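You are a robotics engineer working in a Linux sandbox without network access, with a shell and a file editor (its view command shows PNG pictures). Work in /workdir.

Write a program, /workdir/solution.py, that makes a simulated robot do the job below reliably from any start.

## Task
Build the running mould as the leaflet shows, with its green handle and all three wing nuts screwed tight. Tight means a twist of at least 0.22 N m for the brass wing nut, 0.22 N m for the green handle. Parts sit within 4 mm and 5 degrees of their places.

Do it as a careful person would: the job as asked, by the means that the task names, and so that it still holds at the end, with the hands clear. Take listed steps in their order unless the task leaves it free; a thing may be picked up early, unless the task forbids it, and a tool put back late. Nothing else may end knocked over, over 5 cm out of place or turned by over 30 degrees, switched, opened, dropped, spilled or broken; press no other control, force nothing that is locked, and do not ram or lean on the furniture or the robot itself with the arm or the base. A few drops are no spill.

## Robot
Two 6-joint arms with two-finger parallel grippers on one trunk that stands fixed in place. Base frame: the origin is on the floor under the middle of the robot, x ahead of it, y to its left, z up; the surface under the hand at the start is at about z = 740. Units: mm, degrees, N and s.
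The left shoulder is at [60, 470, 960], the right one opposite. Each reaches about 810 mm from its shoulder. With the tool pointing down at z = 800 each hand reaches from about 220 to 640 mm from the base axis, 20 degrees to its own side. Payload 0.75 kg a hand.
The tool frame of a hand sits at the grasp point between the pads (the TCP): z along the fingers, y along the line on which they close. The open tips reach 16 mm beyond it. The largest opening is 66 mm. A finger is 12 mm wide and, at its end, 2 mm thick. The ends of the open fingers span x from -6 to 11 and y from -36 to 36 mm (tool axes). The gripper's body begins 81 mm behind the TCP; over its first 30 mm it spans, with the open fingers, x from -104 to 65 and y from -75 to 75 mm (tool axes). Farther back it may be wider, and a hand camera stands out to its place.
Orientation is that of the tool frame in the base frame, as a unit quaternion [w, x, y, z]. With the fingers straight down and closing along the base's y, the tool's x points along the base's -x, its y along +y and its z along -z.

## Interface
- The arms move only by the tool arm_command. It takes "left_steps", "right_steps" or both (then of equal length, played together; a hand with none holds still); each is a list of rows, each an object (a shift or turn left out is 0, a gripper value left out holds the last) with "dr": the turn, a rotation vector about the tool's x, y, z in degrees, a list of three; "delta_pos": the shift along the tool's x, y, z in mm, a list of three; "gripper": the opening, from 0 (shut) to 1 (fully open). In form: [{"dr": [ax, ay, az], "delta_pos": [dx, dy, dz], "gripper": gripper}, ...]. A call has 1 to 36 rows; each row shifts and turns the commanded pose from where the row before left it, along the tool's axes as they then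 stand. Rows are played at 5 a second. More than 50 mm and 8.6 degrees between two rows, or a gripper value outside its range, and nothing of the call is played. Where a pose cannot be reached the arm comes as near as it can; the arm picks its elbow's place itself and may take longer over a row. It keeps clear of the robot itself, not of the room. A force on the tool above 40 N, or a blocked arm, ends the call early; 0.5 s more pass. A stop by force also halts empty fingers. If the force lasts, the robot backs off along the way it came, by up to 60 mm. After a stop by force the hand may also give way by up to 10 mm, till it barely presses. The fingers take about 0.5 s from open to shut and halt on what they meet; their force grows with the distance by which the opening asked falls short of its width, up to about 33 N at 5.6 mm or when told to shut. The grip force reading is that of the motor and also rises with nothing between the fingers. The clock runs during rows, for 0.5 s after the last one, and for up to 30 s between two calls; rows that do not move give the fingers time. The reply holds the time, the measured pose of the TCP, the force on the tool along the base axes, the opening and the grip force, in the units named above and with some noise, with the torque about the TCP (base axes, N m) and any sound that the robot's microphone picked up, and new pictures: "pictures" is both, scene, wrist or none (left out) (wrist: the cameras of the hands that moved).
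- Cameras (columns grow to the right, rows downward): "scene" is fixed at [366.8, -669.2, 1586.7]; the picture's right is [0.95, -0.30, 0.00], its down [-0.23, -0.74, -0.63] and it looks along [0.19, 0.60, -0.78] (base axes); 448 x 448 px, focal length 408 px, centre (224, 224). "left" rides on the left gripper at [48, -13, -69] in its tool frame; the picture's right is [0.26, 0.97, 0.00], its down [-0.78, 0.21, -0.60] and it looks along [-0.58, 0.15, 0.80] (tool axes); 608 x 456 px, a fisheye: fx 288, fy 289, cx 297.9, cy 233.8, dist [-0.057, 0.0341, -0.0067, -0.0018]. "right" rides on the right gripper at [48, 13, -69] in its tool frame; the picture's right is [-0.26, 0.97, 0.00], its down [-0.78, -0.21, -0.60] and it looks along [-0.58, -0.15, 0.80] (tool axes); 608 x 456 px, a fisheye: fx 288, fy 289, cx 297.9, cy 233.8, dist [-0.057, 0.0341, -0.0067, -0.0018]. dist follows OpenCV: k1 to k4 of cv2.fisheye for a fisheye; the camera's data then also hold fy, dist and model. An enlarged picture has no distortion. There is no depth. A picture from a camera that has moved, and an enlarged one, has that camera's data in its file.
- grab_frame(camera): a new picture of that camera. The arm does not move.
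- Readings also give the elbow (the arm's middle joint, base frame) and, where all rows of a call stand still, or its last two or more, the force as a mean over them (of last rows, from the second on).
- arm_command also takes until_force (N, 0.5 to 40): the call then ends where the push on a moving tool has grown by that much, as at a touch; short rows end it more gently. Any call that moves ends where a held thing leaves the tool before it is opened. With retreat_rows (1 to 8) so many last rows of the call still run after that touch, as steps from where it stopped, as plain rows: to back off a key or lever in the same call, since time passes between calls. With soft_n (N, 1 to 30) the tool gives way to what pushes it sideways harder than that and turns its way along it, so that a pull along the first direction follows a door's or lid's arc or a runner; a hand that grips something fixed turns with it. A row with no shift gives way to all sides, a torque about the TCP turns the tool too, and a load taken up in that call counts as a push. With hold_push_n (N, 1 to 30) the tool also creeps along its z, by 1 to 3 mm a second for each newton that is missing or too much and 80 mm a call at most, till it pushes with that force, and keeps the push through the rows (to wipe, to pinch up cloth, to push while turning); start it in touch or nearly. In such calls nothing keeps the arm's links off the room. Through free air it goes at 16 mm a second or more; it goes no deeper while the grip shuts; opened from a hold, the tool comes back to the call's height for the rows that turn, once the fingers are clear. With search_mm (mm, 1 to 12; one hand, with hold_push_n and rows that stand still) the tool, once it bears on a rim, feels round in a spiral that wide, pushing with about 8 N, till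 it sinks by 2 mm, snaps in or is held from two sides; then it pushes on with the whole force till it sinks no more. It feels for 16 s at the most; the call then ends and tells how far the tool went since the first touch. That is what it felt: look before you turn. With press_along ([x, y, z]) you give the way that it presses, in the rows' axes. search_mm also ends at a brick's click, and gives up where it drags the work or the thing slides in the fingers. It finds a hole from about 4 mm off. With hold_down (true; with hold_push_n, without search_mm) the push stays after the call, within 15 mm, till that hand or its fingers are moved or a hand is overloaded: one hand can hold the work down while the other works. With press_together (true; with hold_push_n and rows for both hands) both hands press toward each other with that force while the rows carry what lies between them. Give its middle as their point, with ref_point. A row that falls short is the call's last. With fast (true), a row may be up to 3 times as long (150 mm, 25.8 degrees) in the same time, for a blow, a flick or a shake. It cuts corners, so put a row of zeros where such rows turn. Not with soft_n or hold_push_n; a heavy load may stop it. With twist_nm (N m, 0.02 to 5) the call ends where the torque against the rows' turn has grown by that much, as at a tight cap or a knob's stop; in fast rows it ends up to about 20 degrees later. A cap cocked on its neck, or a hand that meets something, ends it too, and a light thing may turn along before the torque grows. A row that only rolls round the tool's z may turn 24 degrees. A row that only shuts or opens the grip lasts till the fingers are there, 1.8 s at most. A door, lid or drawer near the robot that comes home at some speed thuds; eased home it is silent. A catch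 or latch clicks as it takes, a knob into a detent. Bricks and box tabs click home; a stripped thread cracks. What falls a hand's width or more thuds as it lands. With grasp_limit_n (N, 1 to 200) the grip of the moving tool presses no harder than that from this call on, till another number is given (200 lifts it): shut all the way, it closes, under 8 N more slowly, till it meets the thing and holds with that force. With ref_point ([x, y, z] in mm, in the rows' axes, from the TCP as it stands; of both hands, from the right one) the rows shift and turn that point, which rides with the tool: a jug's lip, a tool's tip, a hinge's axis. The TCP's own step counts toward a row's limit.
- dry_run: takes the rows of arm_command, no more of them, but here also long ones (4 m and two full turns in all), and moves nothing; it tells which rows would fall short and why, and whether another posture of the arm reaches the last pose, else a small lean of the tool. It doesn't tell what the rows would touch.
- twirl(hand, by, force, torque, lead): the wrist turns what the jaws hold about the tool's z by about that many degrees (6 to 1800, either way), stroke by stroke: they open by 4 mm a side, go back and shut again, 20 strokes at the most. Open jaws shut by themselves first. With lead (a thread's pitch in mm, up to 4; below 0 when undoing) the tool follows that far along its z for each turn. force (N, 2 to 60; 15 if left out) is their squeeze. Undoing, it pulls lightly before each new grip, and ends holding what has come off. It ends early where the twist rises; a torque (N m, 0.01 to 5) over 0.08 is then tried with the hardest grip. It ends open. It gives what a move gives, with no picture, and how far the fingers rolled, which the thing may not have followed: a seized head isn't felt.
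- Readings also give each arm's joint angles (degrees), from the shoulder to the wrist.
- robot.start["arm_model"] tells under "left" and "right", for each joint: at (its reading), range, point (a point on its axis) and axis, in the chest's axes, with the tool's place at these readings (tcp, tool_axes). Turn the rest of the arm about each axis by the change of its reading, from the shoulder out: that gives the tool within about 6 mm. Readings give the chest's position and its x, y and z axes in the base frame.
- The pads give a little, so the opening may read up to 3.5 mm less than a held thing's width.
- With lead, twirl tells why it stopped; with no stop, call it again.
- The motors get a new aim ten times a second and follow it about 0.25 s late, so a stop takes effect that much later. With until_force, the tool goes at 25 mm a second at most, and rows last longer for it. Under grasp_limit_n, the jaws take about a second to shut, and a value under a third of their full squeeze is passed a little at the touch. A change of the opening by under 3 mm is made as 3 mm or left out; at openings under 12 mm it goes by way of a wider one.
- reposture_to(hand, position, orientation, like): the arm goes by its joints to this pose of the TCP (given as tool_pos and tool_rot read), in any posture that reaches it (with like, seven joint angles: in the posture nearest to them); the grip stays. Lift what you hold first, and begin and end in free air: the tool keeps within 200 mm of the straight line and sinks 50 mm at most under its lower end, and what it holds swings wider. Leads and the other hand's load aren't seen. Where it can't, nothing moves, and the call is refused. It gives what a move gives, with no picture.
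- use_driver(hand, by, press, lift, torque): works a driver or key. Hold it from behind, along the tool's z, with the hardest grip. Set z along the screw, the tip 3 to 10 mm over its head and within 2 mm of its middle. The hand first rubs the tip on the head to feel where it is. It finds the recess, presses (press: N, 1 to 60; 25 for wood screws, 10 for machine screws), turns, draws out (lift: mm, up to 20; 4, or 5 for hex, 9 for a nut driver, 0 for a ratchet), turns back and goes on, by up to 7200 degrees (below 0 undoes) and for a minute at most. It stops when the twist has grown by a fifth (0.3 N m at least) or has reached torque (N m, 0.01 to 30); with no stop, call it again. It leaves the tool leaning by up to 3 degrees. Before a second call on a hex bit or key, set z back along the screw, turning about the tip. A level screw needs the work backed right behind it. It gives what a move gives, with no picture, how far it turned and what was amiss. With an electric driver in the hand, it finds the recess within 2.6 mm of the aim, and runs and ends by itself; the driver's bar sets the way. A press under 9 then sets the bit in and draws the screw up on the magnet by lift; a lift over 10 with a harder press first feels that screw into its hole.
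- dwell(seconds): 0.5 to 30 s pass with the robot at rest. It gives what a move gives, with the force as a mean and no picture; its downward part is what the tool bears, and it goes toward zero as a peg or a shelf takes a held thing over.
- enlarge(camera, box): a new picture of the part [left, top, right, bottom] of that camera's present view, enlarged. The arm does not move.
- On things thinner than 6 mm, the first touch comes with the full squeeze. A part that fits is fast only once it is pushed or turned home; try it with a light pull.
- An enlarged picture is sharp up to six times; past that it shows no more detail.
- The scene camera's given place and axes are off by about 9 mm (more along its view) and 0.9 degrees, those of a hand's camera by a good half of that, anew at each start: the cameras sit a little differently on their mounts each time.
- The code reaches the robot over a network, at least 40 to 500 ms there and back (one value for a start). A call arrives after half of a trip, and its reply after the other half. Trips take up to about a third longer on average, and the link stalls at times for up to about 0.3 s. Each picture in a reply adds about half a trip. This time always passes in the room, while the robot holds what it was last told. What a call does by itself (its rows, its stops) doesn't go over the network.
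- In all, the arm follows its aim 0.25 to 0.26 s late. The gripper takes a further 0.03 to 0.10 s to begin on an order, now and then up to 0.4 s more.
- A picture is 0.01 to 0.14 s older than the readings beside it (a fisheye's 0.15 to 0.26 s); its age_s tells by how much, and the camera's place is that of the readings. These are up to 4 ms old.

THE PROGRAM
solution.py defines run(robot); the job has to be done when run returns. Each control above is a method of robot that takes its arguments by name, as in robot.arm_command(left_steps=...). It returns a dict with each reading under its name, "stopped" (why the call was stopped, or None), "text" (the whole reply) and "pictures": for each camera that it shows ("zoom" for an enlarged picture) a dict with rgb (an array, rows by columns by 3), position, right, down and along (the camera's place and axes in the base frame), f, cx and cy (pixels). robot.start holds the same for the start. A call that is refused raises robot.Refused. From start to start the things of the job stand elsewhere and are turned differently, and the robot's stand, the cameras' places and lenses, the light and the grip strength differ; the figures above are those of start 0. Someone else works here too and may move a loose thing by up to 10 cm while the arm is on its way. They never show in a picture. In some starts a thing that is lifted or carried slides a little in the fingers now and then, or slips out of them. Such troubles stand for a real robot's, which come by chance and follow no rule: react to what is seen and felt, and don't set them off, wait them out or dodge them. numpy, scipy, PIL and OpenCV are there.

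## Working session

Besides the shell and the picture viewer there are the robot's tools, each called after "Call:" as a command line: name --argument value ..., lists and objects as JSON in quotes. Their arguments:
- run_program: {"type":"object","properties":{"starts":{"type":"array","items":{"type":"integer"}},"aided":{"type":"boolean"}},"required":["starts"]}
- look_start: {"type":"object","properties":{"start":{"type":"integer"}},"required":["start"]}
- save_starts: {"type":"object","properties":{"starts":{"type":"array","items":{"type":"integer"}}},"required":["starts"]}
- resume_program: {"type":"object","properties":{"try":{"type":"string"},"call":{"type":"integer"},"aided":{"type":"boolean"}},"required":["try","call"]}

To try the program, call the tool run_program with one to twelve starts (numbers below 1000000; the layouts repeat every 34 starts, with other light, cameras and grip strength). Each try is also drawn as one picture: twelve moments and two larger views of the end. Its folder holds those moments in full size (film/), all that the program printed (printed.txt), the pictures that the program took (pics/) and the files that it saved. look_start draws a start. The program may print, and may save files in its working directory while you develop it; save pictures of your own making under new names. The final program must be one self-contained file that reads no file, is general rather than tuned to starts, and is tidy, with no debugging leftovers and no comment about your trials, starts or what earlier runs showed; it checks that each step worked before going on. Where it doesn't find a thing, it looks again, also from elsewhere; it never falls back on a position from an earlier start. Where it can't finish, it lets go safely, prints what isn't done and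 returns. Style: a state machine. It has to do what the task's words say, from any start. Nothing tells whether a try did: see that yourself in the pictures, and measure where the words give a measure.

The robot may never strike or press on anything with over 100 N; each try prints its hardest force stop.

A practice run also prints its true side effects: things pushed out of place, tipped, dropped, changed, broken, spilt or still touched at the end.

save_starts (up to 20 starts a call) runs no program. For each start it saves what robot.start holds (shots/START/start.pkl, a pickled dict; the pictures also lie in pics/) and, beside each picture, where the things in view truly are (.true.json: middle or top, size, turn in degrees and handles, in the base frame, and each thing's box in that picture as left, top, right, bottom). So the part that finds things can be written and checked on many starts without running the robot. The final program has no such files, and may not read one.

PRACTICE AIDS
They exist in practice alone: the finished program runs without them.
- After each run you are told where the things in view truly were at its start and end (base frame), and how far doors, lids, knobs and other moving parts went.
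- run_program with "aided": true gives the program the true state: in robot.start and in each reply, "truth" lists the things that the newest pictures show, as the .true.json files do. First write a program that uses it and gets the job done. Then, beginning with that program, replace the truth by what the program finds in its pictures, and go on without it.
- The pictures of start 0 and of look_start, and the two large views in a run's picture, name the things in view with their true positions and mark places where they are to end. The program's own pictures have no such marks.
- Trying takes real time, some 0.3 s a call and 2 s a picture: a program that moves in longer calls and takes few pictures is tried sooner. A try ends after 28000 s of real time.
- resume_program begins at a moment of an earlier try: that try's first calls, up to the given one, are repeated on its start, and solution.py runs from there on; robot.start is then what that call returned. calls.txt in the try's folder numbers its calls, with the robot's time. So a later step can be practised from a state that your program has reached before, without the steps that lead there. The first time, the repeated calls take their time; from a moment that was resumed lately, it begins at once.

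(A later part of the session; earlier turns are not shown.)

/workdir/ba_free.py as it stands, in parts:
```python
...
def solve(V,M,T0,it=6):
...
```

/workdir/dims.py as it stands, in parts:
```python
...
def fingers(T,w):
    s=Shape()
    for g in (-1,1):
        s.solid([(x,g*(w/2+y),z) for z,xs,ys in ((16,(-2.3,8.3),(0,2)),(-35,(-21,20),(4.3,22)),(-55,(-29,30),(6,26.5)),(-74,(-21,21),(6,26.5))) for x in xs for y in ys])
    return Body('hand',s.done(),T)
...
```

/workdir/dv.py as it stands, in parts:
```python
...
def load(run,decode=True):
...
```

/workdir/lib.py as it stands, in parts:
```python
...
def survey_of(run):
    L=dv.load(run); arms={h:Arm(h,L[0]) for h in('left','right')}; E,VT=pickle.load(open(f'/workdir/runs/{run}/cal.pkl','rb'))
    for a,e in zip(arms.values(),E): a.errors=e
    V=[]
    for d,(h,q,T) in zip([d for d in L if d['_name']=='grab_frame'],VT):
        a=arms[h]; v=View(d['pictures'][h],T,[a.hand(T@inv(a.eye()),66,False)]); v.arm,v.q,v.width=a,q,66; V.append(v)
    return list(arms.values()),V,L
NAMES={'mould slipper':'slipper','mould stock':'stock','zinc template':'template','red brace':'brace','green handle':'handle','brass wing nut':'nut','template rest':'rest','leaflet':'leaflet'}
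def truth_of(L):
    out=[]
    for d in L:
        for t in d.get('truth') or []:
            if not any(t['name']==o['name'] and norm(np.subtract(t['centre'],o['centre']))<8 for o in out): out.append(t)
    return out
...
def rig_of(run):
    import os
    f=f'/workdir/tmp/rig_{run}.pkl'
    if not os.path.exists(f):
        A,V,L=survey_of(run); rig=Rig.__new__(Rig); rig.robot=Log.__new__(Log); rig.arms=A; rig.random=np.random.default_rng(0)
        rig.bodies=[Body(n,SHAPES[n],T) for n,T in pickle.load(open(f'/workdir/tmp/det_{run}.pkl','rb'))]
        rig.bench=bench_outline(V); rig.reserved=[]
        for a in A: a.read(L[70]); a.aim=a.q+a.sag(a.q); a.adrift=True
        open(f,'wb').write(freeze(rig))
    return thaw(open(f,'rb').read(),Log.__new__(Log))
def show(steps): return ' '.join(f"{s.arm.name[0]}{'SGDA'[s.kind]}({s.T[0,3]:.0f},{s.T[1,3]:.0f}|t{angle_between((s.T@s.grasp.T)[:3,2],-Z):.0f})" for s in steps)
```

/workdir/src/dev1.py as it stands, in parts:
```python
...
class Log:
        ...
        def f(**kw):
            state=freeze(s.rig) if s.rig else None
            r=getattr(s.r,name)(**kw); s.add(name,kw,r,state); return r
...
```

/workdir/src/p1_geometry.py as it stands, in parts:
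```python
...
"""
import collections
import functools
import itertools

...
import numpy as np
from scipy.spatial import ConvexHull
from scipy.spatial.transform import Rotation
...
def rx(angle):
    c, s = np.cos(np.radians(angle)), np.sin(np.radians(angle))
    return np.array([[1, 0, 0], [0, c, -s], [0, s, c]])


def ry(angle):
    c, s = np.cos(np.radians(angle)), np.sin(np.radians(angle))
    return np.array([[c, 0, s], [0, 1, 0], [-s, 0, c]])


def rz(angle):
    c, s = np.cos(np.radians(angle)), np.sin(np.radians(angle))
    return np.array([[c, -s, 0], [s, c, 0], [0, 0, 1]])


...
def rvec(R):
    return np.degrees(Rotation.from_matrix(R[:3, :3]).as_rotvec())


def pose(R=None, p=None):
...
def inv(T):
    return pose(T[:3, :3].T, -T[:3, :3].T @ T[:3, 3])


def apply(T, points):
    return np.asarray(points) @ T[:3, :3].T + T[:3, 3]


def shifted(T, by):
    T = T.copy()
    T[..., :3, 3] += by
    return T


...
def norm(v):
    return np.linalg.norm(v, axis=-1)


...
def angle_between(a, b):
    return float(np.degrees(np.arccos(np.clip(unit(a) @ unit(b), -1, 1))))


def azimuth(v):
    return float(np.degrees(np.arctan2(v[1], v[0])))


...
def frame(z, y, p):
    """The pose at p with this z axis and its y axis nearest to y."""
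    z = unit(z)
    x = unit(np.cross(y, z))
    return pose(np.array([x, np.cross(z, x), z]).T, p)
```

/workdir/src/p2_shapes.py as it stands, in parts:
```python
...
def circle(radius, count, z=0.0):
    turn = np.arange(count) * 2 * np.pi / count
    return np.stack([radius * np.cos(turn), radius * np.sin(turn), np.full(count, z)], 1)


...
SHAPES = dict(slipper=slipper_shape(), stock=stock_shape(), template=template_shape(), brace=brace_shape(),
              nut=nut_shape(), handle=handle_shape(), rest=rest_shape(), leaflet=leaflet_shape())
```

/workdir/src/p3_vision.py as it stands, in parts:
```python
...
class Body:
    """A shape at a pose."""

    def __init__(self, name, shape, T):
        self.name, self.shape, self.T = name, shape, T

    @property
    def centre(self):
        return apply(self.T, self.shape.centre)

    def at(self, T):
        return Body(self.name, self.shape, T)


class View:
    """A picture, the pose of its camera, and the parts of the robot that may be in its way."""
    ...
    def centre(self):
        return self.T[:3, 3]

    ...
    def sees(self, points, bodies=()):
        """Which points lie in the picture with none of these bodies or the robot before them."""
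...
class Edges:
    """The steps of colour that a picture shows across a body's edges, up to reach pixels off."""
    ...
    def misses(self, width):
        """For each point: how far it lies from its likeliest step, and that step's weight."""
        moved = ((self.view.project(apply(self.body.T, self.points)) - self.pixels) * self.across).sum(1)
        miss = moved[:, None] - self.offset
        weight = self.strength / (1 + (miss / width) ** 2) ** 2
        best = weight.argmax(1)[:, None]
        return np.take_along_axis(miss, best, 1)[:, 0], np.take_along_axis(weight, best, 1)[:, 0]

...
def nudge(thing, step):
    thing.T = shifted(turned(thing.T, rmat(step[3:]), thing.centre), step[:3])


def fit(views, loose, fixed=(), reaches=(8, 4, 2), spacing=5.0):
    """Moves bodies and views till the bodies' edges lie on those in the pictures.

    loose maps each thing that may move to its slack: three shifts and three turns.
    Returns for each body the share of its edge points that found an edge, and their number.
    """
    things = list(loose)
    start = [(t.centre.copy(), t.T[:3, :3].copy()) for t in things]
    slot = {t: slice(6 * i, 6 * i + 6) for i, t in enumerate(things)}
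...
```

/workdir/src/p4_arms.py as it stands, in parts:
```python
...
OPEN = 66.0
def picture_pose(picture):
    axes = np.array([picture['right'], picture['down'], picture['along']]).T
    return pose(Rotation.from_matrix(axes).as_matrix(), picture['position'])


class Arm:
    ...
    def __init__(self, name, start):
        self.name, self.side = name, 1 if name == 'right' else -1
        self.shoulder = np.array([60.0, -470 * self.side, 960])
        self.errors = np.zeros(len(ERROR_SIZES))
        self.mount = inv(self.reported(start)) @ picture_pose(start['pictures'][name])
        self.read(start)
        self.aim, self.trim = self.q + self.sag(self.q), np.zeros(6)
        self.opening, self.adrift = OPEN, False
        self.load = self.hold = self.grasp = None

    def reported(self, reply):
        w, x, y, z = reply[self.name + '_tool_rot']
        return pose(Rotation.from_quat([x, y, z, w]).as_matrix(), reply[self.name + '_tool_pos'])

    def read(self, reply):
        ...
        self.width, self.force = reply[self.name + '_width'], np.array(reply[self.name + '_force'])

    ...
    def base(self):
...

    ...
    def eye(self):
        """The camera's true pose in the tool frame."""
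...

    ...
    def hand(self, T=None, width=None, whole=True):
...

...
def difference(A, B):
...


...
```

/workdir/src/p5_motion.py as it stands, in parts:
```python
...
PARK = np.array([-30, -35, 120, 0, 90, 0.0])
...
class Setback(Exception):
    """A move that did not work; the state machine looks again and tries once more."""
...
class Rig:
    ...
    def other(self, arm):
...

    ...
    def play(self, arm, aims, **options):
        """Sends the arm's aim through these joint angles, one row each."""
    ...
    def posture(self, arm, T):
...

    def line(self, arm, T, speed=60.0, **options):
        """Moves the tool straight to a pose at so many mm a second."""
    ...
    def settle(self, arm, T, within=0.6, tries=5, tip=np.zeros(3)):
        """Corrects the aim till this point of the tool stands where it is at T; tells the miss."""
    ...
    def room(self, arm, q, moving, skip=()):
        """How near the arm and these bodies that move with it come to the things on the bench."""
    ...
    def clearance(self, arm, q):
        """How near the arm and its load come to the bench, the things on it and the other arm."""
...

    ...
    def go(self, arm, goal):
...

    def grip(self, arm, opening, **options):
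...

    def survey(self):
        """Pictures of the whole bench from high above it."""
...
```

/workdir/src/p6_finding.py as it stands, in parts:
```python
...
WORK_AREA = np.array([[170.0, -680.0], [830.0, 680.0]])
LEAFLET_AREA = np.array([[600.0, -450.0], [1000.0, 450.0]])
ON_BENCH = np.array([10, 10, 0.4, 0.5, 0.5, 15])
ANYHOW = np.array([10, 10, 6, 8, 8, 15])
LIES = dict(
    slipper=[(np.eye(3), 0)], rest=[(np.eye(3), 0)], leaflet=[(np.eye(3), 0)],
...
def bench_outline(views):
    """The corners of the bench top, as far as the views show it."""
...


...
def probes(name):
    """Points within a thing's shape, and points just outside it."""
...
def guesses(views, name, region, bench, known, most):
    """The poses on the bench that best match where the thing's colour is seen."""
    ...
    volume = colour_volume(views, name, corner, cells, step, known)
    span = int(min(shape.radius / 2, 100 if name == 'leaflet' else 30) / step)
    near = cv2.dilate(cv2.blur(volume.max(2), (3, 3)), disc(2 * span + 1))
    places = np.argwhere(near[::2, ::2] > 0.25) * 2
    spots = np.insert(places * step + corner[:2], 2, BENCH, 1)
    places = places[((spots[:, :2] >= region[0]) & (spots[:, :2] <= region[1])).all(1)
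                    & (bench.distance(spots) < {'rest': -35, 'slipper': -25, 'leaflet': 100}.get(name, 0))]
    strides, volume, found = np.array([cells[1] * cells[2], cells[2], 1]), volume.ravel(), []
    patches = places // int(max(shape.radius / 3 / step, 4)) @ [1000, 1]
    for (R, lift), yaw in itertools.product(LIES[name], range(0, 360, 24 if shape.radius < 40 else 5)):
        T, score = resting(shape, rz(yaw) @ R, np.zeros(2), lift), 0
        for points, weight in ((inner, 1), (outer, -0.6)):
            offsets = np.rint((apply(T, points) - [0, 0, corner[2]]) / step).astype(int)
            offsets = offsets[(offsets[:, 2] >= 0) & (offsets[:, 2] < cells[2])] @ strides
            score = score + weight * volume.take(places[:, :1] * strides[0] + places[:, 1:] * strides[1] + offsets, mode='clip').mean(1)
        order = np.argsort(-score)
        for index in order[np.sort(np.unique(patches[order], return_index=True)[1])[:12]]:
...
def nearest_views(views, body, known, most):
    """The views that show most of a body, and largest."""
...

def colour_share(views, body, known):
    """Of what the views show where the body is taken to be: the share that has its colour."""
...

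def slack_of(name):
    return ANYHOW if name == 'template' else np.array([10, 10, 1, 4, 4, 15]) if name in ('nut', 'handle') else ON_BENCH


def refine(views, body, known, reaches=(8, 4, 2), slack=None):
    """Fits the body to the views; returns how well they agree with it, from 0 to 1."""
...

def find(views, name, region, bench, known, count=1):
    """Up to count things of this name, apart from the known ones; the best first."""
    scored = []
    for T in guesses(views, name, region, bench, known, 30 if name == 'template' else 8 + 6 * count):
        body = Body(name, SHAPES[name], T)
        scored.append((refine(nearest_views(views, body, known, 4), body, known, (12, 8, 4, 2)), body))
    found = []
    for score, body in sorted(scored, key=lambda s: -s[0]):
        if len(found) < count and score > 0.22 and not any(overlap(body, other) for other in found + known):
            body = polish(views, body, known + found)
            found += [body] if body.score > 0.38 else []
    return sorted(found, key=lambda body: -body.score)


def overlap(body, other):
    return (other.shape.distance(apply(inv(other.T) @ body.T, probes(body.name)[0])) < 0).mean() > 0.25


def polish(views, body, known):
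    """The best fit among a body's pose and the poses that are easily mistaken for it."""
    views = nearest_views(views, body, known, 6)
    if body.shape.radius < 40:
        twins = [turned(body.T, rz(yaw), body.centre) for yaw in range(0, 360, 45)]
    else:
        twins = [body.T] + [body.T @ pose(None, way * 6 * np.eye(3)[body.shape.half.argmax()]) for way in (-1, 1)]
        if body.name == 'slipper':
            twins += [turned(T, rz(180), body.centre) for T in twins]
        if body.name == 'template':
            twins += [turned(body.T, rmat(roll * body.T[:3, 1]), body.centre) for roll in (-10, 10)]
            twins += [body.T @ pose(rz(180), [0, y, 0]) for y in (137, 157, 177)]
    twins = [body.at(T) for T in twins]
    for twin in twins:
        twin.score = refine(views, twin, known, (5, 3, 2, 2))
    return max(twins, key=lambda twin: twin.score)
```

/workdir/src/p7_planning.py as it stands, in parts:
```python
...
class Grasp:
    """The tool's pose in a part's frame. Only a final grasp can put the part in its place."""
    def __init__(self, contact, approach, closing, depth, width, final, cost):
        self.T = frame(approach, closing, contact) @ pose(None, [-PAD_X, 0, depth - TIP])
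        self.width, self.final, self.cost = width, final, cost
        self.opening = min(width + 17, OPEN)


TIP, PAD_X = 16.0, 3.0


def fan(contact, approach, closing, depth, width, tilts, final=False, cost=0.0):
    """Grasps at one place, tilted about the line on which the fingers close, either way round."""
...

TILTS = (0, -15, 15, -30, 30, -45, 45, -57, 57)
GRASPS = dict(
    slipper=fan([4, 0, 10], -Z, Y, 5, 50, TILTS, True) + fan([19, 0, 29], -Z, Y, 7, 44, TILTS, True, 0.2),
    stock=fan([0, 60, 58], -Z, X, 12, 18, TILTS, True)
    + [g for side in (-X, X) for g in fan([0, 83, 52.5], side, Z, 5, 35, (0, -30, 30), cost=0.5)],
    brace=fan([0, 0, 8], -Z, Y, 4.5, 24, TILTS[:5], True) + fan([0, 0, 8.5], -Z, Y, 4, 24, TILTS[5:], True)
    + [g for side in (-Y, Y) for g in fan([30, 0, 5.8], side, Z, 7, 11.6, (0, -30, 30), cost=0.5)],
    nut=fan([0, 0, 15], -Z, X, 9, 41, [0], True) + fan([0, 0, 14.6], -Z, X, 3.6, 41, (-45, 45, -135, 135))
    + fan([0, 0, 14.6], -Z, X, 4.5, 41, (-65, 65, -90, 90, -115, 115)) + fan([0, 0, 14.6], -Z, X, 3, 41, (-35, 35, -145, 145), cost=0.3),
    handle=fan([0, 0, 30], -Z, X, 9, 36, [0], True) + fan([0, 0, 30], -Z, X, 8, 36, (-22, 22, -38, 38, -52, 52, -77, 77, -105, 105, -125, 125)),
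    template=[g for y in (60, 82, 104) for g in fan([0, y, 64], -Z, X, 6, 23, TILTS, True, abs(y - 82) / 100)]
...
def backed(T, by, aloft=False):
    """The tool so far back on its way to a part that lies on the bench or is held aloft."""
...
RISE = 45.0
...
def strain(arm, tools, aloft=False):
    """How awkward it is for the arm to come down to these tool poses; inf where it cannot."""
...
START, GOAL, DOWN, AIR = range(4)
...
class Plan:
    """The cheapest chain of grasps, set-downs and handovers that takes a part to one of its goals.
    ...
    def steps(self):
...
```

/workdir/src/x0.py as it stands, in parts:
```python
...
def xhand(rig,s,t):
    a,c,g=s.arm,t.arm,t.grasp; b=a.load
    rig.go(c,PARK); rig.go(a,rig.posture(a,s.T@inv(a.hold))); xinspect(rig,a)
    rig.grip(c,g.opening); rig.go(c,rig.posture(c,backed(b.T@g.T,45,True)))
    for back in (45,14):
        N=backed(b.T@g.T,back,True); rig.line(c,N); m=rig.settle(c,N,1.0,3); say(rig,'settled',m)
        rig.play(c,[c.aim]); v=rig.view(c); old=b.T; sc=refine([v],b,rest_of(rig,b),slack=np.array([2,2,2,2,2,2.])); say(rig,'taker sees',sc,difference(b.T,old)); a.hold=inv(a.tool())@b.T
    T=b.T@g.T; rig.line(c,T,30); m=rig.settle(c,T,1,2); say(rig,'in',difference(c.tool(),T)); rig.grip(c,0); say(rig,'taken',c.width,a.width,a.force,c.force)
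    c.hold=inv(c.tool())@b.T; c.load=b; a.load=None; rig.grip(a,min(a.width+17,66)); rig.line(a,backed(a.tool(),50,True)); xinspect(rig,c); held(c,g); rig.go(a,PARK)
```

```bash
cd /workdir; cat > tg.py <<'E'
from lib import *
run,name=sys.argv[1:3]
A,V,L=survey_of(run); TR=truth_of(L); del L
K=[Body(n,SHAPES[n],T) for n,T in pickle.load(open(f'tmp/det_{run}.pkl','rb'))]
order=['leaflet','stock','slipper','brace','template','rest','handle','nut']
K=[b for b in K if order.index(b.name)<order.index(name)]
BE=bench_outline(V)
tr=[t for t in TR if NAMES.get(t['name'])==name]; print([(t['centre'],t.get('turn')) for t in tr])
for T in guesses(V,name,LEAFLET_AREA if name=='leaflet' else WORK_AREA,BE,K,30 if name=='template' else 14):
    b=Body(name,SHAPES[name],T); c=b.centre; vs=nearest_views(V,b,K,4); s=refine(vs,b,K,(12,8,4,2))
    print(c,f'{azimuth(T[:3,0]):.0f} ->',b.centre,f'{azimuth(b.T[:3,0]):.0f} {s:.2f} col {colour_share(vs,b,K):.2f}',[o.name for o in K if overlap(b,o)])
E
export OMP_NUM_THREADS=1 OPENBLAS_NUM_THREADS=1
(timeout 200 python tg.py 018_start22 rest > tmp/o1 2>&1 & timeout 200 python tg.py 018_start26 leaflet > tmp/o2 2>&1; timeout 200 python tg.py 018_start26 rest >> tmp/o2; wait); cat tmp/o1 tmp/o2
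```

```text
[([566.0, 262.0, 781.0], None)]
[544.06 270.06 781.  ] 125 -> [549.58 271.75 781.01] 126 0.24 col 0.87 []
[544.06 270.06 781.  ] -50 -> [549.85 270.39 780.91] -50 0.23 col 0.86 []
[552.06 278.06 781.  ] 135 -> [551.37 271.41 781.16] 136 0.28 col 0.83 []
[552.06 278.06 781.  ] -55 -> [549.45 275.45 780.88] -57 0.21 col 0.81 []
[536.06 262.06 781.  ] 135 -> [541.11 261.75 781.12] 137 0.22 col 0.83 []
[536.06 262.06 781.  ] -50 -> [542.06 263.59 781.1 ] -49 0.18 col 0.83 []
[560.06 278.06 781.  ] 120 -> [558.03 274.49 781.12] 119 0.24 col 0.86 []
[544.06 262.06 781.  ] -40 -> [545.24 261.29 781.01] -41 0.24 col 0.84 []
[552.06 254.06 781.  ] -70 -> [556.08 254.99 781.08] -68 0.24 col 0.85 []
[528.06 246.06 781.  ] -40 -> [529.13 245.98 781.04] -42 0.19 col 0.79 []
[ 304.06 -113.94  781.  ] 60 -> [ 303.15 -112.19  780.88] 58 0.08 col 0.58 []
[([818.0, -69.0, 873.0], None)]
[809.1 -72.9 873.5] -90 -> [818.73 -73.46 873.57] -88 0.35 col 0.90 []
[809.1 -72.9 873.5] -95 -> [810.97 -74.13 873.48] -93 0.36 col 0.88 []
[809.1 -32.9 873.5] -90 -> [810.66 -36.23 873.45] -91 0.20 col 0.83 []
[ 809.1 -128.9  873.5] -90 -> [ 811.24 -129.24  873.44] -90 0.22 col 0.80 []
[809.1 -32.9 873.5] -95 -> [811.36 -43.55 873.54] -93 0.22 col 0.85 []
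[809.1 -32.9 873.5] -85 -> [810.95 -25.81 873.52] -84 0.15 col 0.76 []
[ 809.1 -128.9  873.5] -85 -> [ 812.13 -128.42  873.56] -83 0.18 col 0.70 []
[ 809.1 -128.9  873.5] -95 -> [ 811.52 -130.93  873.5 ] -94 0.19 col 0.78 []
[809.1 -72.9 873.5] -100 -> [808.62 -69.42 873.5 ] -98 0.24 col 0.81 []
[809.1 -88.9 873.5] -80 -> [809.75 -83.97 873.36] -79 0.20 col 0.71 []
[817.1 359.1 873.5] 105 -> [817.09 359.05 873.5 ] 105 0.00 col 0.74 []
[817.1 359.1 873.5] 100 -> [815.77 362.51 873.5 ] 111 0.36 col 0.78 []
[817.1 359.1 873.5] 110 -> [817.96 365.69 873.5 ] 115 0.30 col 0.71 []
[865.1 447.1 873.5] -90 -> [868.84 447.24 873.49] -88 0.20 col 0.74 []
[([567.0, 310.0, 781.0], None)]
[576.06 318.06 781.  ] 80 -> [569.77 316.68 781.08] 80 0.33 col 0.96 []
[576.06 318.06 781.  ] -100 -> [570.03 316.58 781.15] -100 0.32 col 0.94 []
[568.06 294.06 781.  ] 95 -> [567.06 297.46 781.04] 95 0.24 col 0.85 []
[584.06 302.06 781.  ] 100 -> [582.43 303.53 781.  ] 97 0.22 col 0.87 []
[576.06 302.06 781.  ] -85 -> [572.48 301.43 780.88] -87 0.28 col 0.91 []
[584.06 318.06 781.  ] 90 -> [580.71 317.   780.93] 92 0.24 col 0.86 []
[584.06 310.06 781.  ] 70 -> [584.25 308.14 781.06] 71 0.23 col 0.86 []
[584.06 318.06 781.  ] -110 -> [581.91 317.85 780.79] -108 0.21 col 0.89 []
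[568.06 294.06 781.  ] -95 -> [566.55 292.54 780.94] -94 0.30 col 0.81 []
[568.06 302.06 781.  ] 105 -> [568.85 304.03 780.85] 102 0.23 col 0.83 []
[ 792.06 -265.94  781.  ] -90 -> [ 797.06 -262.52  781.01] -87 0.12 col 0.67 []
[ 792.06 -273.94  781.  ] -100 -> [ 795.21 -272.3   781.01] -98 0.15 col 0.67 []
[ 816.06 -273.94  781.  ] -100 -> [ 820.21 -274.05  780.92] -99 0.15 col 0.71 []
[ 800.06 -265.94  781.  ] -100 -> [ 799.93 -267.54  781.  ] -100 0.12 col 0.66 []
```

```bash
cd /workdir; python - <<'E'
s=open('src/p6_finding.py').read()
a=s.index("    found = []\n    for score, body in sorted(scored"); b=s.index("def overlap")
s=s[:a]+"""    found = []
    for score, body in sorted(scored, key=lambda s: -s[0]):
        sure = sum(other.score > 0.6 for other in found) >= count
        if len(found) < count + 2 and not sure and score > 0.2 and not any(overlap(body, other) for other in found + known):
            body = polish(views, body, known)
            found += [] if any(overlap(body, other) for other in found + known) else [body]
    return sorted((body for body in found if body.score > 0.38), key=lambda body: -body.score)[:count]


"""+s[b:]
s=s.replace("""        if body.name == 'slipper':
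""","""        if body.name in ('rest', 'leaflet'):
            twins += [body.T @ pose(None, way * np.eye(3)[body.shape.half[:2].argmin()]) for way in (-21, -14, -7, 7, 14, 21)]
        if body.name == 'slipper':
""")
s=s.replace("""    twins = [body.at(T) for T in twins]
    for twin in twins:
        twin.score = refine(views, twin, known, (5, 3, 2, 2))
    return max(twins, key=lambda twin: twin.score)
""","""    twins = [body.at(T) for T in twins]
    for twin in twins:
        twin.score = refine(views, twin, known, (5, 3, 2, 2))
    best = max(twins, key=lambda twin: twin.score)
    again = rounds > 1 and best.score < 0.6 and norm(best.centre - body.centre) > 4
    return polish(views, best, known, rounds - 1) if again else best
""").replace("def polish(views, body, known):","def polish(views, body, known, rounds=3):")
open('src/p6_finding.py','w').write(s)
E
export OMP_NUM_THREADS=1 OPENBLAS_NUM_THREADS=1
cat > rdet.sh <<'E'
export OMP_NUM_THREADS=1 OPENBLAS_NUM_THREADS=1
R=($(ls runs | grep -E "${1:-^0(09|10|17|18)}")); n=$((${#R[@]}/2))
(python tdet.py ${R[@]:0:$n} > tmp/o1 2>&1 &  python tdet.py ${R[@]:$n} > tmp/o2 2>&1; wait); cat tmp/o1 tmp/o2 | sed 's/\[[0-9]*s\]//g'
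E
rm tmp/rig_*.pkl; cp tmp/det_010_start13.pkl tmp/det13_old.pkl; time timeout 1500 bash rdet.sh
```

```text
Still running in the background as job /tmp/bash_jobs.1000/f4e07dc750fb (pid 4508).
```

```bash
cat /tmp/bash_jobs.1000/f4e07dc750fb/stdout /tmp/bash_jobs.1000/f4e07dc750fb/stderr
```

```text
start0 leaf 0.70 stoc 0.79 slip 0.74 brac 0.85 0.84 temp 0.81 rest 0.61 hand 0.51 nut 0.77 0.77 0.76
start1 leaf 0.64 stoc 0.75 slip 0.67 brac 0.76 0.73 temp 0.75 rest 0.69 hand 0.47 nut 0.71 0.70 0.69
start11 leaf 0.68 stoc 0.88 slip 0.72 brac 0.86 0.82 temp 0.66 rest 0.73 hand 0.45 nut 0.75 0.73 0.73
start13 leaf 0.65 stoc 0.86 slip 0.74 brac 0.84 0.82 temp 0.64 rest 0.76 hand 0.49 nut 0.77 0.76 0.76
start17 leaf 0.67 stoc 0.83 slip 0.74 brac 0.84 0.81 temp 0.58 rest 0.76 hand 0.46 nut 0.75 0.73 0.72
start20 leaf 0.68 stoc 0.82 slip 0.72 brac 0.83 0.82 temp 0.67 rest 0.76 hand 0.50 nut 0.75 0.73 0.71
start24 leaf MISSING stoc 0.81 slip 0.72 brac 0.81 0.77 temp 0.63 rest 0.75 hand 0.53 nut 0.76 0.73 0.72
start27 leaf 0.40!(60) stoc 0.72 slip 0.70 brac 0.86 0.84 temp 0.58 rest 0.74 hand 0.49 nut 0.74 0.74 0.71
start3 leaf 0.74 stoc 0.85 slip 0.75 brac 0.81 0.81 temp 0.65 rest 0.79 hand 0.46 nut 0.79 0.72 0.69
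start30 leaf 0.62 stoc 0.77 slip 0.71 brac 0.85 0.79 temp 0.65 rest 0.78 hand 0.48 nut 0.77 0.73 0.69
start33 leaf 0.71 stoc 0.81 slip 0.76 brac 0.86 0.78 temp 0.60 rest 0.77 hand 0.42 nut 0.77 0.75 0.75
start5 leaf 0.66 stoc 0.85 slip 0.74 brac 0.84 0.82 temp 0.61 rest 0.76 hand 0.42!(15) nut 0.76 0.75 0.74
start7 leaf 0.61 stoc 0.80 slip 0.76 brac 0.82 0.82 temp 0.62 rest 0.80 hand 0.48 nut 0.78 0.77 0.71
start9 leaf 0.74 stoc 0.85 slip 0.73 brac 0.81 0.79 temp 0.69 rest 0.76 hand 0.49 nut 0.72 0.72 0.70
start10 leaf 0.63 stoc 0.87 slip 0.76 brac 0.87 0.83 temp 0.79 rest 0.77 hand 0.46 nut 0.78 0.75 0.68
start12 leaf 0.61 stoc 0.70 slip 0.71 brac 0.78 0.78 temp 0.63 rest 0.75 hand 0.44 nut 0.69 0.66 0.65
start14 leaf 0.66 stoc 0.86 slip 0.73 brac 0.88 0.83 temp 0.62 rest 0.77 hand 0.49 nut 0.77 0.76 0.73
start15 leaf 0.67 stoc 0.85 slip 0.73 brac 0.83 0.80 temp 0.62 rest 0.76 hand 0.47 nut 0.77 0.75 0.74
start16 leaf 0.65 stoc 0.80 slip 0.71 brac 0.87 0.80 temp 0.58 rest 0.76 hand 0.46 nut 0.76 0.76 0.69
start18 leaf 0.73 stoc 0.84 slip 0.74 brac 0.85 0.78 temp 0.65 rest 0.73 hand 0.43!(19) nut 0.78 0.78 0.75
start2 leaf 0.63 stoc 0.82 slip 0.70 brac 0.83 0.80 temp 0.60 rest 0.76 hand 0.44 nut 0.73 0.71 0.69
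start4 leaf 0.61 stoc 0.85 slip 0.72 brac 0.85 0.84 temp 0.64 rest 0.77 hand 0.48 nut 0.78 0.75 0.65
start6 leaf 0.73 stoc 0.76 slip 0.74 brac 0.83 0.82 temp 0.59 rest 0.78 hand 0.47 nut 0.77 0.74 0.71
start8 leaf 0.65 stoc 0.73 slip 0.66 brac 0.79 0.73 temp 0.63 rest 0.72 hand 0.44 nut 0.70 0.66 0.63
start19 leaf MISSING stoc 0.86 slip 0.75 brac 0.83 0.81 temp 0.61!(12) rest 0.79!(11) hand 0.45!(11) nut 0.79 0.77 0.71
start21 leaf 0.65 stoc 0.83 slip 0.72 brac 0.85 0.78 temp 0.58 rest 0.79 hand 0.47 nut 0.72 0.71 0.68
start22 leaf 0.78 stoc 0.83 slip 0.71 brac 0.85 0.80 temp 0.77 rest 0.73 hand 0.47 nut 0.77 0.77 0.75
start23 leaf 0.41!(84) stoc 0.82 slip 0.74 brac 0.80 0.77 temp 0.64 rest 0.81 hand 0.44 nut 0.78 0.72 0.70
start25 leaf 0.69 stoc 0.82 slip 0.74 brac 0.88 0.86 temp 0.65 rest 0.74 hand 0.41 nut 0.79 0.78 0.77
start26 leaf 0.71 stoc 0.80 slip 0.75 brac 0.88 0.80 temp 0.71 rest 0.77 hand 0.47 nut 0.79 0.75 0.75
start28 leaf 0.60 stoc 0.82 slip 0.72 brac 0.82 0.80 temp 0.56 rest 0.74 hand 0.44 nut 0.75 0.75 0.74
start29 leaf 0.64 stoc 0.77 slip 0.69 brac 0.79 0.75 temp 0.43 rest 0.70 hand 0.46 nut 0.78 0.75 0.70
start31 leaf 0.67 stoc 0.78 slip 0.70 brac 0.82 0.81 temp 0.61 rest 0.74 hand 0.49 nut 0.71 0.64 0.64
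start32 leaf 0.65 stoc 0.77 slip 0.71 brac 0.83 0.79 temp 0.45 rest 0.75 hand 0.54 nut 0.75 0.69 0.67

real	11m11.355s
user	22m5.979s
sys	0m1.702s
```

```bash
cd /workdir; python - <<'E'
s=open('src/p6_finding.py').read()
s=s.replace("patches = places // int(max(shape.radius / 3 / step, 4)) @ [1000, 1]","patches = places // (8 if name == 'template' else 2) @ [1000, 1]")
s=s.replace("""ON_BENCH = np.array([10, 10, 0.4, 0.5, 0.5, 15])
ANYHOW = np.array([10, 10, 6, 8, 8, 15])
""","""ON_BENCH = slack([10, 10, 0.4], [0.5, 0.5, 15])
SLACKS = dict(template=slack([10, 10, 6], [8, 8, 15]), nut=slack([10, 10, 1], [4, 4, 15]), handle=slack([10, 10, 1], [4, 4, 15]))
""")
a=s.index("def slack_of"); b=s.index("def find(")
s=s[:a]+'''def refine(views, body, known, reaches=(8, 4, 2), loose=None):
    """Fits the body to the views; returns how well they agree with it, from 0 to 1."""
    edges, count = fit(views, {body: SLACKS.get(body.name, ON_BENCH) if loose is None else loose}, known, reaches)[body]
    return edges * count / (count + 3) * colour_share(views, body, known)


'''+s[b:]
open('src/p6_finding.py','w').write(s)

s=open('src/p3_vision.py').read()
s=s.replace('''    """A shape at a pose."""

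    def __init__(self, name, shape, T):
        self.name, self.shape, self.T = name, shape, T

''','''    """A shape at a pose; once it is mounted, it moves with its base."""

    def __init__(self, name, shape, T):
        self.name, self.shape, self.base, self.seat = name, shape, None, T

    @property
    def T(self):
        return self.seat if self.base is None else self.base.T @ self.seat

    @T.setter
    def T(self, T):
        self.seat = T if self.base is None else inv(self.base.T) @ T

    def mount(self, base):
        T, self.base = self.T, base
        self.T = T

''')
a=s.index("def fit(")
s=s[:a]+'''def slack(shifts, turns, axes=np.eye(3)):
    """The weight of a guess that may be off by so much along and about these axes."""
    return block_diag(*(axes @ np.diag(np.ones(3) / np.square(off)) @ axes.T for off in (shifts, turns)))


def fit(views, loose, fixed=(), reaches=(8, 4, 2), spacing=5.0):
    """Moves bodies till their edges lie on those in the pictures; loose maps each to its slack.

    Returns for each body the share of its edge points that found an edge, and their number.
    """
    bodies = sorted(loose, key=lambda body: body.base is None)
    seats = [body.seat for body in bodies]
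    slot = {body: slice(6 * i, 6 * i + 6) for i, body in enumerate(bodies)}
    prior = block_diag(*(loose[body] for body in bodies))
    for reach in reaches:
        found = [Edges(view, body, bodies + list(fixed), reach, spacing) for view in views for body in bodies]
        found = [edges for edges in found if len(edges.points)]
        for width in (0.7 * reach, 0.45 * reach, 0.35 * reach):
            guesses = [body.at(body.T @ inv(body.seat) @ seat) for body, seat in zip(bodies, seats)]
            drift = np.concatenate([np.r_[b.centre - g.centre, rvec(b.T[:3, :3] @ g.T[:3, :3].T)] for b, g in zip(bodies, guesses)])
            H, g = prior, prior @ drift
            for edges in found:
                miss, weight = edges.misses(width)
                points, slopes = edges.slopes()
                J = np.zeros((len(miss), len(prior)))
                for body in {edges.body, edges.body.base} & set(bodies):
                    J[:, slot[body]] = np.hstack([slopes, np.radians(np.cross(points - body.centre, slopes))])
                weight = weight / (0.7 + 0.3 * reach) ** 2
                H, g = H + J.T @ (J * weight[:, None]), g + J.T @ (weight * miss)
            step = -np.linalg.solve(H, g)
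            for body in bodies:
                nudge(body, step[slot[body]])
    result = {}
    for body in bodies:
        weights = np.concatenate([edges.misses(1.5)[1] for edges in found if edges.body is body] + [[]])
        result[body] = float(weights.sum() / max(len(weights), 1)), len(weights)
    return result


'''
open('src/p3_vision.py','w').write(s)
s=open('src/p1_geometry.py').read()
s=s.replace("from scipy.spatial import ConvexHull","from scipy.linalg import block_diag\nfrom scipy.spatial import ConvexHull")
open('src/p1_geometry.py','w').write(s)
E
export OMP_NUM_THREADS=1 OPENBLAS_NUM_THREADS=1
bash rdet.sh 'start(24|27|19|23|26|12)$' | grep -v Trace | head -20; sed -n 1,200p runs/013_start13/printed.txt | cut -c1-200 | tail -40
```

```text
start24 leaf 0.60 stoc 0.81 slip 0.72 brac 0.81 0.77 temp 0.63 rest 0.75 hand 0.49 nut 0.76 0.73 0.72
start27 leaf 0.71 stoc 0.71 slip 0.70 brac 0.86 0.84 temp 0.58 rest 0.73 hand 0.49 nut 0.74 0.74 0.71
start12 leaf 0.61 stoc 0.70 slip 0.71 brac 0.78 0.78 temp 0.63 rest 0.75 hand 0.44 nut 0.69 0.66 0.65
start19 leaf MISSING stoc 0.86 slip 0.75 brac 0.83 0.81 temp 0.61!(12) rest 0.79!(11) hand 0.45!(11) nut 0.79 0.77 0.71
start23 leaf 0.69 stoc 0.83 slip 0.74 brac 0.80 0.77 temp 0.64 rest 0.81 hand 0.44 nut 0.77 0.72 0.70
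start26 leaf 0.71 stoc 0.80 slip 0.75 brac 0.88 0.81 temp 0.71 rest 0.74 hand 0.47 nut 0.79 0.75 0.75
[130 t=245.3] unwound [-1.1  -5.48 25.31] tilt [-0.11  0.33] yaw -50.8 F [-2.3 -4.4 -1.2] M [0.09, -0.05, -0.07] w 39.4 q6 -160
[133 t=249.2] above [ 0.02 -0.15  3.8 ] tilt [-0.    0.15] yaw -50.8 F [-3.8 -5.4 -0.3] M [0.04, -0.03, 0.03] w 39.4 q6 -160
[135 t=None] look slipper 0.69 [ 0.41 -0.65  0.05 -0.01  0.03 -0.11] [433.34 -35.53 791.53]
[137 t=None] inspect nut 0.78 [-0.02 -0.    0.14  0.1   0.19  0.09] 39.4
[145 t=262.0] above [-0.05  0.85  2.61] tilt [-0.04 -0.16] yaw -50.9 F [-0.1 -0.6 -2. ] M [0.09, 0.01, 0.05] w 39.4 q6 -160
[146 t=263.2] cmd 0 [-0.58 -0.23  1.02] tilt [0.06 0.04] yaw -50.8 F [-0.4 -0.3  1.8] M [-0.06, 0.03, -0.07] w 39.4 q6 -160
[147 t=264.5] cmd -2 [-0.95 -0.86 -1.23] tilt [0.23 0.36] yaw -50.8 F [0.4 1.2 5.2] M [0.02, 0.05, -0.04] w 39.4 q6 -160
[148 t=265.6] cmd -4 [-1.02 -0.92 -1.22] tilt [0.23 0.37] yaw -50.8 F [1.7 2.3 7.5] M [-0.01, 0.11, -0.03] w 39.4 q6 -160
[149 t=267.4] cmd -6 [-0.91 -1.86 -1.13] tilt [0.28 0.63] yaw -50.8 F [ 0.9  2.1 10.6] M [-0.03, 0.03, 0.04] w 39.2 q6 -160
[151 t=270.4] turn 40 [-0.81 -2.4  -1.5 ] tilt [0.35 0.64] yaw -90.6 F [-3.5 -6.3  2.3] M [0.11, -0.11, 0.08] w 39.2 q6 -120
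[152 t=273.0] turn 80 [-0.89 -1.98 -1.55] tilt [0.36 0.34] yaw -130.7 F [-0.1 -1.8  2.9] M [-0.04, -0.02, 0.09] w 39.2 q6 -80
[153 t=275.6] turn 120 [-1.24 -0.25 -1.93] tilt [0.45 0.12] yaw -170.7 F [-4.7 -5.6  2.9] M [0.06, -0.09, 0.11] w 39.0 q6 -40
[154 t=278.3] turn 160 [-0.52 -0.56 -2.81] tilt [0.06 0.22] yaw 149.5 F [-3.2 -5.6  0. ] M [0.03, -0.12, 0.1] w 38.9 q6 0
[155 t=280.9] turn 200 [-0.46 -0.3  -4.15] tilt [0.21 0.12] yaw 109.1 F [-1.7 -1.8  2. ] M [0.17, -0.01, 0.08] w 38.5 q6 40
[156 t=283.5] turn 240 [-0.4   0.71 -4.27] tilt [-0.02  0.04] yaw 69.0 F [ 3.8  5.8 -0.5] M [0.04, -0.01, 0.07] w 38.4 q6 80
[157 t=286.1] turn 280 [-0.4   0.33 -4.75] tilt [0.17 0.2 ] yaw 29.3 F [3.7 6.3 0.4] M [-0.13, 0.08, 0.1] w 38.4 q6 119
[158 t=288.7] turn 320 [-0.2   1.26 -4.79] tilt [0.04 0.11] yaw -11.0 F [ 0.4 -0.3 -4.9] M [0.1, 0.03, 0.08] w 38.3 q6 160
[161 t=None] inspect nut 0.67 [-0.3  -0.13 -2.47  0.   -0.09 -0.6 ] 38.3
```

```bash
cd /workdir; python - <<'E'
s=open('src/p6_finding.py').read()
s=s.replace("""        if body.name == 'slipper':
""","""        if body.name == 'leaflet':
            twins += [body.T @ pose(None, way * X) for way in (-45, -30, -15, 15, 30, 45)]
        if body.name == 'slipper':
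""")
open('src/p6_finding.py','w').write(s)
s=open('src/p7_planning.py').read()
s=s.replace("nut=fan([0, 0, 15], -Z, X, 9, 41, [0], True) +","nut=on_axis(15, 9, 41) +").replace("handle=fan([0, 0, 30], -Z, X, 9, 36, [0], True) +","handle=on_axis(30, 9, 36) +")
s=s.replace('''TILTS = (0''','''def on_axis(height, depth, width):
    """Grasps from above with the part's axis on that of the wrist."""
    return [Grasp([0, way * PAD_X, height], -Z, way * X, depth, width, True, 0) for way in (1, -1)]


TILTS = (0''')
open('src/p7_planning.py','w').write(s)
E
cat > src/p8_handling.py <<'E'
# ---------------------------------------------------------------- handling the parts

SEEN = 0.36
NEAR = 14.0


class Lost(Setback):
    """A part is not where it was taken to be."""

    def __init__(self, body, why):
        super().__init__(f'the {body.name} {why}')
        self.body = body


def levelled(T, z):
    return pose(rz(azimuth(T[:3, 0])), [T[0, 3], T[1, 3], z])


def best_fit(views, body, known, starts, loose, reaches=(8, 4, 2)):
    """Fits the body from each of these poses, leaves it at the best and returns its score."""
    twins = [body.at(T) for T in starts]
    scores = [refine(views, twin, known, reaches, loose) for twin in twins]
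    best = int(np.argmax(np.array(scores) + 0.01 * (np.arange(len(scores)) == 0)))
    body.T = twins[best].T
    return scores[best]


class Handler(Rig):
    """Looks for the parts, picks them up, passes them on and puts them down."""

    def others(self, *bodies):
        return [body for body in self.bodies if body not in bodies]

    def named(self, name):
        return [body for body in self.bodies if body.name == name]

    def glance(self, arm):
        """A picture from the arm at rest; it also tells how the load sits in the fingers."""
        self.play(arm, [arm.aim])
        view = self.view(arm)
        if arm.load:
            self.inspect(arm, view)
        return view

    def inspect(self, arm, view):
        body, tool = arm.load, arm.tool(view.q)
        if arm.width < 0.5 * arm.grasp.width:
            arm.load = None
            raise Lost(body, 'has slipped out of the fingers')
        loose, known = slack([3, 1, 3], [2, 6, 2], tool[:3, :3]), self.others(body)
        slides = [pose(None, by * X) for by in (0, -3, 3)]
        score = best_fit([view], body, known, [tool @ slide @ arm.hold for slide in slides], loose)
        if score < 0.85 * arm.sureness:
            slides = [pose(ry(tip), x * X + z * Z) for tip, x, z in itertools.product((0, -9, 9), (0, -6, 6), (0, -4, 4))]
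            score = best_fit([view], body, known, [body.T] + [tool @ slide @ arm.hold for slide in slides], loose)
        trace(self, 'inspect', body.name, f'{score:.2f}', difference(inv(tool) @ body.T, arm.hold), arm.width)
        arm.hold, arm.sureness = inv(tool) @ body.T, score
        arm.grasp = arm.grasp.at(inv(arm.hold))

    def confirm(self, view, body):
        """Fits a part that lies on the bench to a new picture."""
        before, known = body.T, self.others(body)
        score = refine([view], body, known)
        if score < 0.55:
            shifts = [shifted(before, by) for by in circle(4, 6)] + [shifted(before, by) for by in circle(9, 10)]
            score = best_fit([view], body, known, [body.T] + shifts, None)
        trace(self, 'confirm', body.name, f'{score:.2f}', difference(body.T, before))
        if score < SEEN:
            body.T = before
            raise Lost(body, 'is not where it was')

    def vantage(self, arm, body, distance, taken=()):
        """A posture from which the arm's camera sees a body well, and not as these views do."""
        cameras = []
        for bearing, height, roll in itertools.product(range(0, 360, 30), (45, 60, 80), range(0, 360, 30)):
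            back = rz(bearing) @ ry(-height) @ X
            if all(angle_between(back, view.centre - body.centre) > 30 for view in taken):
                cameras.append(frame(-back, rz(roll) @ X, body.centre + distance * back) @ pose(rx(-12)))
        cameras = np.array(cameras)
        tools = cameras @ inv(arm.eye())
        postures = arm.postures(tools)
        cost = strain(arm, tools) + np.nan_to_num(np.abs(postures - arm.q) @ [1, 1, 1, 0.5, 0.5, 0.3]) / 150
        points, found = apply(body.T, probes(body.name)[0][:40]), []
        for index in np.argsort(cost)[:min(40, np.isfinite(cost).sum())]:
            if self.clearance(arm, postures[index]) > 25:
                blinds = [arm.hand(tools[index], whole=False)] + ([arm.load.at(tools[index] @ arm.hold)] if arm.load else [])
                seen = View(arm.picture, cameras[index], blinds).sees(points, self.others(body, arm.load)).mean()
                found.append((cost[index] + 4 * (1 - seen), postures[index]))
        return min(found, key=lambda f: f[0], default=(np.inf, None))

    def look_round(self, body, count, distance):
        """Pictures of a body's place from several sides."""
        views = []
        for _ in range(count):
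            options = [(*self.vantage(arm, body, distance, views), arm) for arm in self.arms]
            cost, goal, arm = min(options, key=lambda option: option[0] + bool(option[2].load))
            if np.isfinite(cost):
                self.go(arm, goal)
                views.append(self.glance(arm))
        return views

    def locate(self, body):
        """Finds a part again, first round its last place and then on the whole bench."""
        riders = [other for other in self.bodies if other.base is body]
        known = self.others(body, *riders)
        around = np.clip(body.centre[:2] + [[-160], [160]], *WORK_AREA)
        found = find(self.look_round(body, 4, 200 + body.shape.radius), body.name, around, self.bench, known)
        if not found:
            found = find(self.survey(), body.name, WORK_AREA, self.bench, known)
        if not found:
            raise Lost(body, 'is nowhere to be seen')
        trace(self, 'located', body.name, found[0].score, difference(found[0].T, body.T))
        body.T = found[0].T

    def park(self, arm):
        self.go(arm, PARK)

    def reach(self, arm, T):
        """Takes the tool to a pose by a free way; the other arm makes room."""
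        self.park(self.other(arm))
        self.go(arm, self.posture(arm, T))

    def place(self, arm, T, within=0.6, speed=60.0, tip=np.zeros(3)):
        self.line(arm, T, speed)
        return self.settle(arm, T, within, tip=tip)

    def take(self, arm, body, grasp):
        """Closes the fingers on a part that they stand round."""
        self.grip(arm, 0)
        if not -6 < arm.width - grasp.width < 4:
            width = arm.width
            self.grip(arm, grasp.opening)
            raise Lost(body, f'was not gripped as meant: the fingers closed to {width:.0f} mm')
        seen, meant = inv(arm.tool()) @ body.T, inv(grasp.T)
        tip = rvec(seen[:3, :3] @ meant[:3, :3].T)[1]
        slide = apply(seen @ grasp.T, np.zeros(3)) * [1, 0, 1]
        arm.load, arm.hold, arm.sureness = body, pose(ry(tip), slide) @ meant, 0.55
        arm.grasp = grasp.at(inv(arm.hold))

    def pick(self, arm, body, grasp):
        self.grip(arm, grasp.opening)
        self.reach(arm, backed(body.T @ grasp.T, RISE))
        self.confirm(self.glance(arm), body)
        self.place(arm, backed(body.T @ grasp.T, NEAR), 1.0)
        self.confirm(self.glance(arm), body)
        self.line(arm, body.T @ grasp.T, 30)
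        if self.settle(arm, body.T @ grasp.T, 0.8, 3) > 4:
            raise Lost(body, 'could not be reached: the fingers met something')
        self.take(arm, body, grasp)
        self.line(arm, shifted(arm.tool(), RISE * Z))
        self.glance(arm)

    def let_go(self, arm, aloft=False):
        self.grip(arm, arm.grasp.opening)
        arm.load = None
        self.line(arm, backed(arm.tool(), RISE, aloft))

    def put(self, arm, T):
        body = arm.load
        self.reach(arm, shifted(T, RISE * Z) @ inv(arm.hold))
        self.glance(arm)
        self.place(arm, shifted(T, 6 * Z) @ inv(arm.hold), 1.0)
        self.line(arm, shifted(T, -Z) @ inv(arm.hold), 15)
        self.let_go(arm)
        body.T = T
        self.confirm(self.glance(arm), body)

    def hand_over(self, giver, T, taker, grasp):
        body = giver.load
        self.reach(giver, T @ inv(giver.hold))
        self.glance(giver)
        self.grip(taker, grasp.opening)
        self.go(taker, self.posture(taker, backed(body.T @ grasp.T, RISE, True)))
        for back in (RISE, NEAR):
            self.place(taker, backed(body.T @ grasp.T, back, True), 1.0)
            before = body.T
            score = refine([self.glance(taker)], body, self.others(body), loose=slack(2, 2))
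            trace(self, 'taker sees', score, difference(body.T, before))
            giver.hold = inv(giver.tool()) @ (body.T if score > SEEN else before)
        self.place(taker, body.T @ grasp.T, 1.0, 30)
        self.take(taker, body, grasp)
        self.let_go(giver, True)
        self.glance(taker)

    def bring(self, body, goals=None, costs=0.0):
        """Moves a part till a hand holds it ready for one of the goals; returns that last step."""
        for _ in range(10):
            step, *later = Plan(self, body, goals, costs).steps()
            trace(self, show([step] + later))
            if step.kind == START:
                body.T = step.T
                self.pick(step.arm, body, step.grasp)
            elif step.kind == DOWN:
                self.put(step.arm, step.T)
            elif step.kind == AIR:
                self.hand_over(step.arm, step.T, later[0].arm, later[0].grasp)
            else:
                return step
        raise Setback(f'the {body.name} does not get to its place')


E
python - <<'E'
s=open('/workdir/src/p7_planning.py').read()
s=s.replace("""        self.opening = min(width + 17, OPEN)
""","""        self.opening = min(width + 17, OPEN)

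    def at(self, T):
        grasp = copy.copy(self)
        grasp.T = T
        return grasp
""")
open('/workdir/src/p7_planning.py','w').write(s)
s=open('/workdir/src/p1_geometry.py').read()
s=s.replace("import collections\n","import collections\nimport copy\n")
open('/workdir/src/p1_geometry.py','w').write(s)
s=open('/workdir/src/p4_arms.py').read()
s=s.replace("""        self.mount = inv(self.reported(start)) @ picture_pose(start['pictures'][name])
""","""        self.picture = start['pictures'][name]
        self.mount = inv(self.reported(start)) @ picture_pose(self.picture)
""").replace("self.load = self.hold = self.grasp = None","self.load = self.hold = self.grasp = self.sureness = None")
open('/workdir/src/p4_arms.py','w').write(s)
E
python - <<'E'
import sys; sys.path.insert(0,'/workdir')
from lib import *
for g in GRASPS['nut'][:2]+GRASPS['handle'][:2]: print(inv(g.T)[:3,3])
L=dv.load('009_start0'); print({k:(v if k!='rgb' else v.shape) for k,v in L[0]['pictures']['left'].items()}); print(L[70]['_name'],[d['_name'] for d in L[68:73]])
E
```

```text
[ 0.  0. 22.]
[ 0.  0. 22.]
[ 0.  0. 37.]
[ 0.  0. 37.]
{'position': array([ 296.8,   67.4, 1108.5]), 'right': array([-0.25,  0.97,  0.02]), 'down': array([0.79, 0.19, 0.59]), 'along': array([ 0.56,  0.16, -0.81]), 'f': 288.0, 'cx': 297.9, 'cy': 233.8, 'fy': 289.0, 'dist': array([-0.06,  0.03, -0.01, -0.  ]), 'model': 'fisheye', 'age_s': 0.176, 'rgb': (456, 608, 3)}
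arm_command ['arm_command', 'grab_frame', 'arm_command']
```

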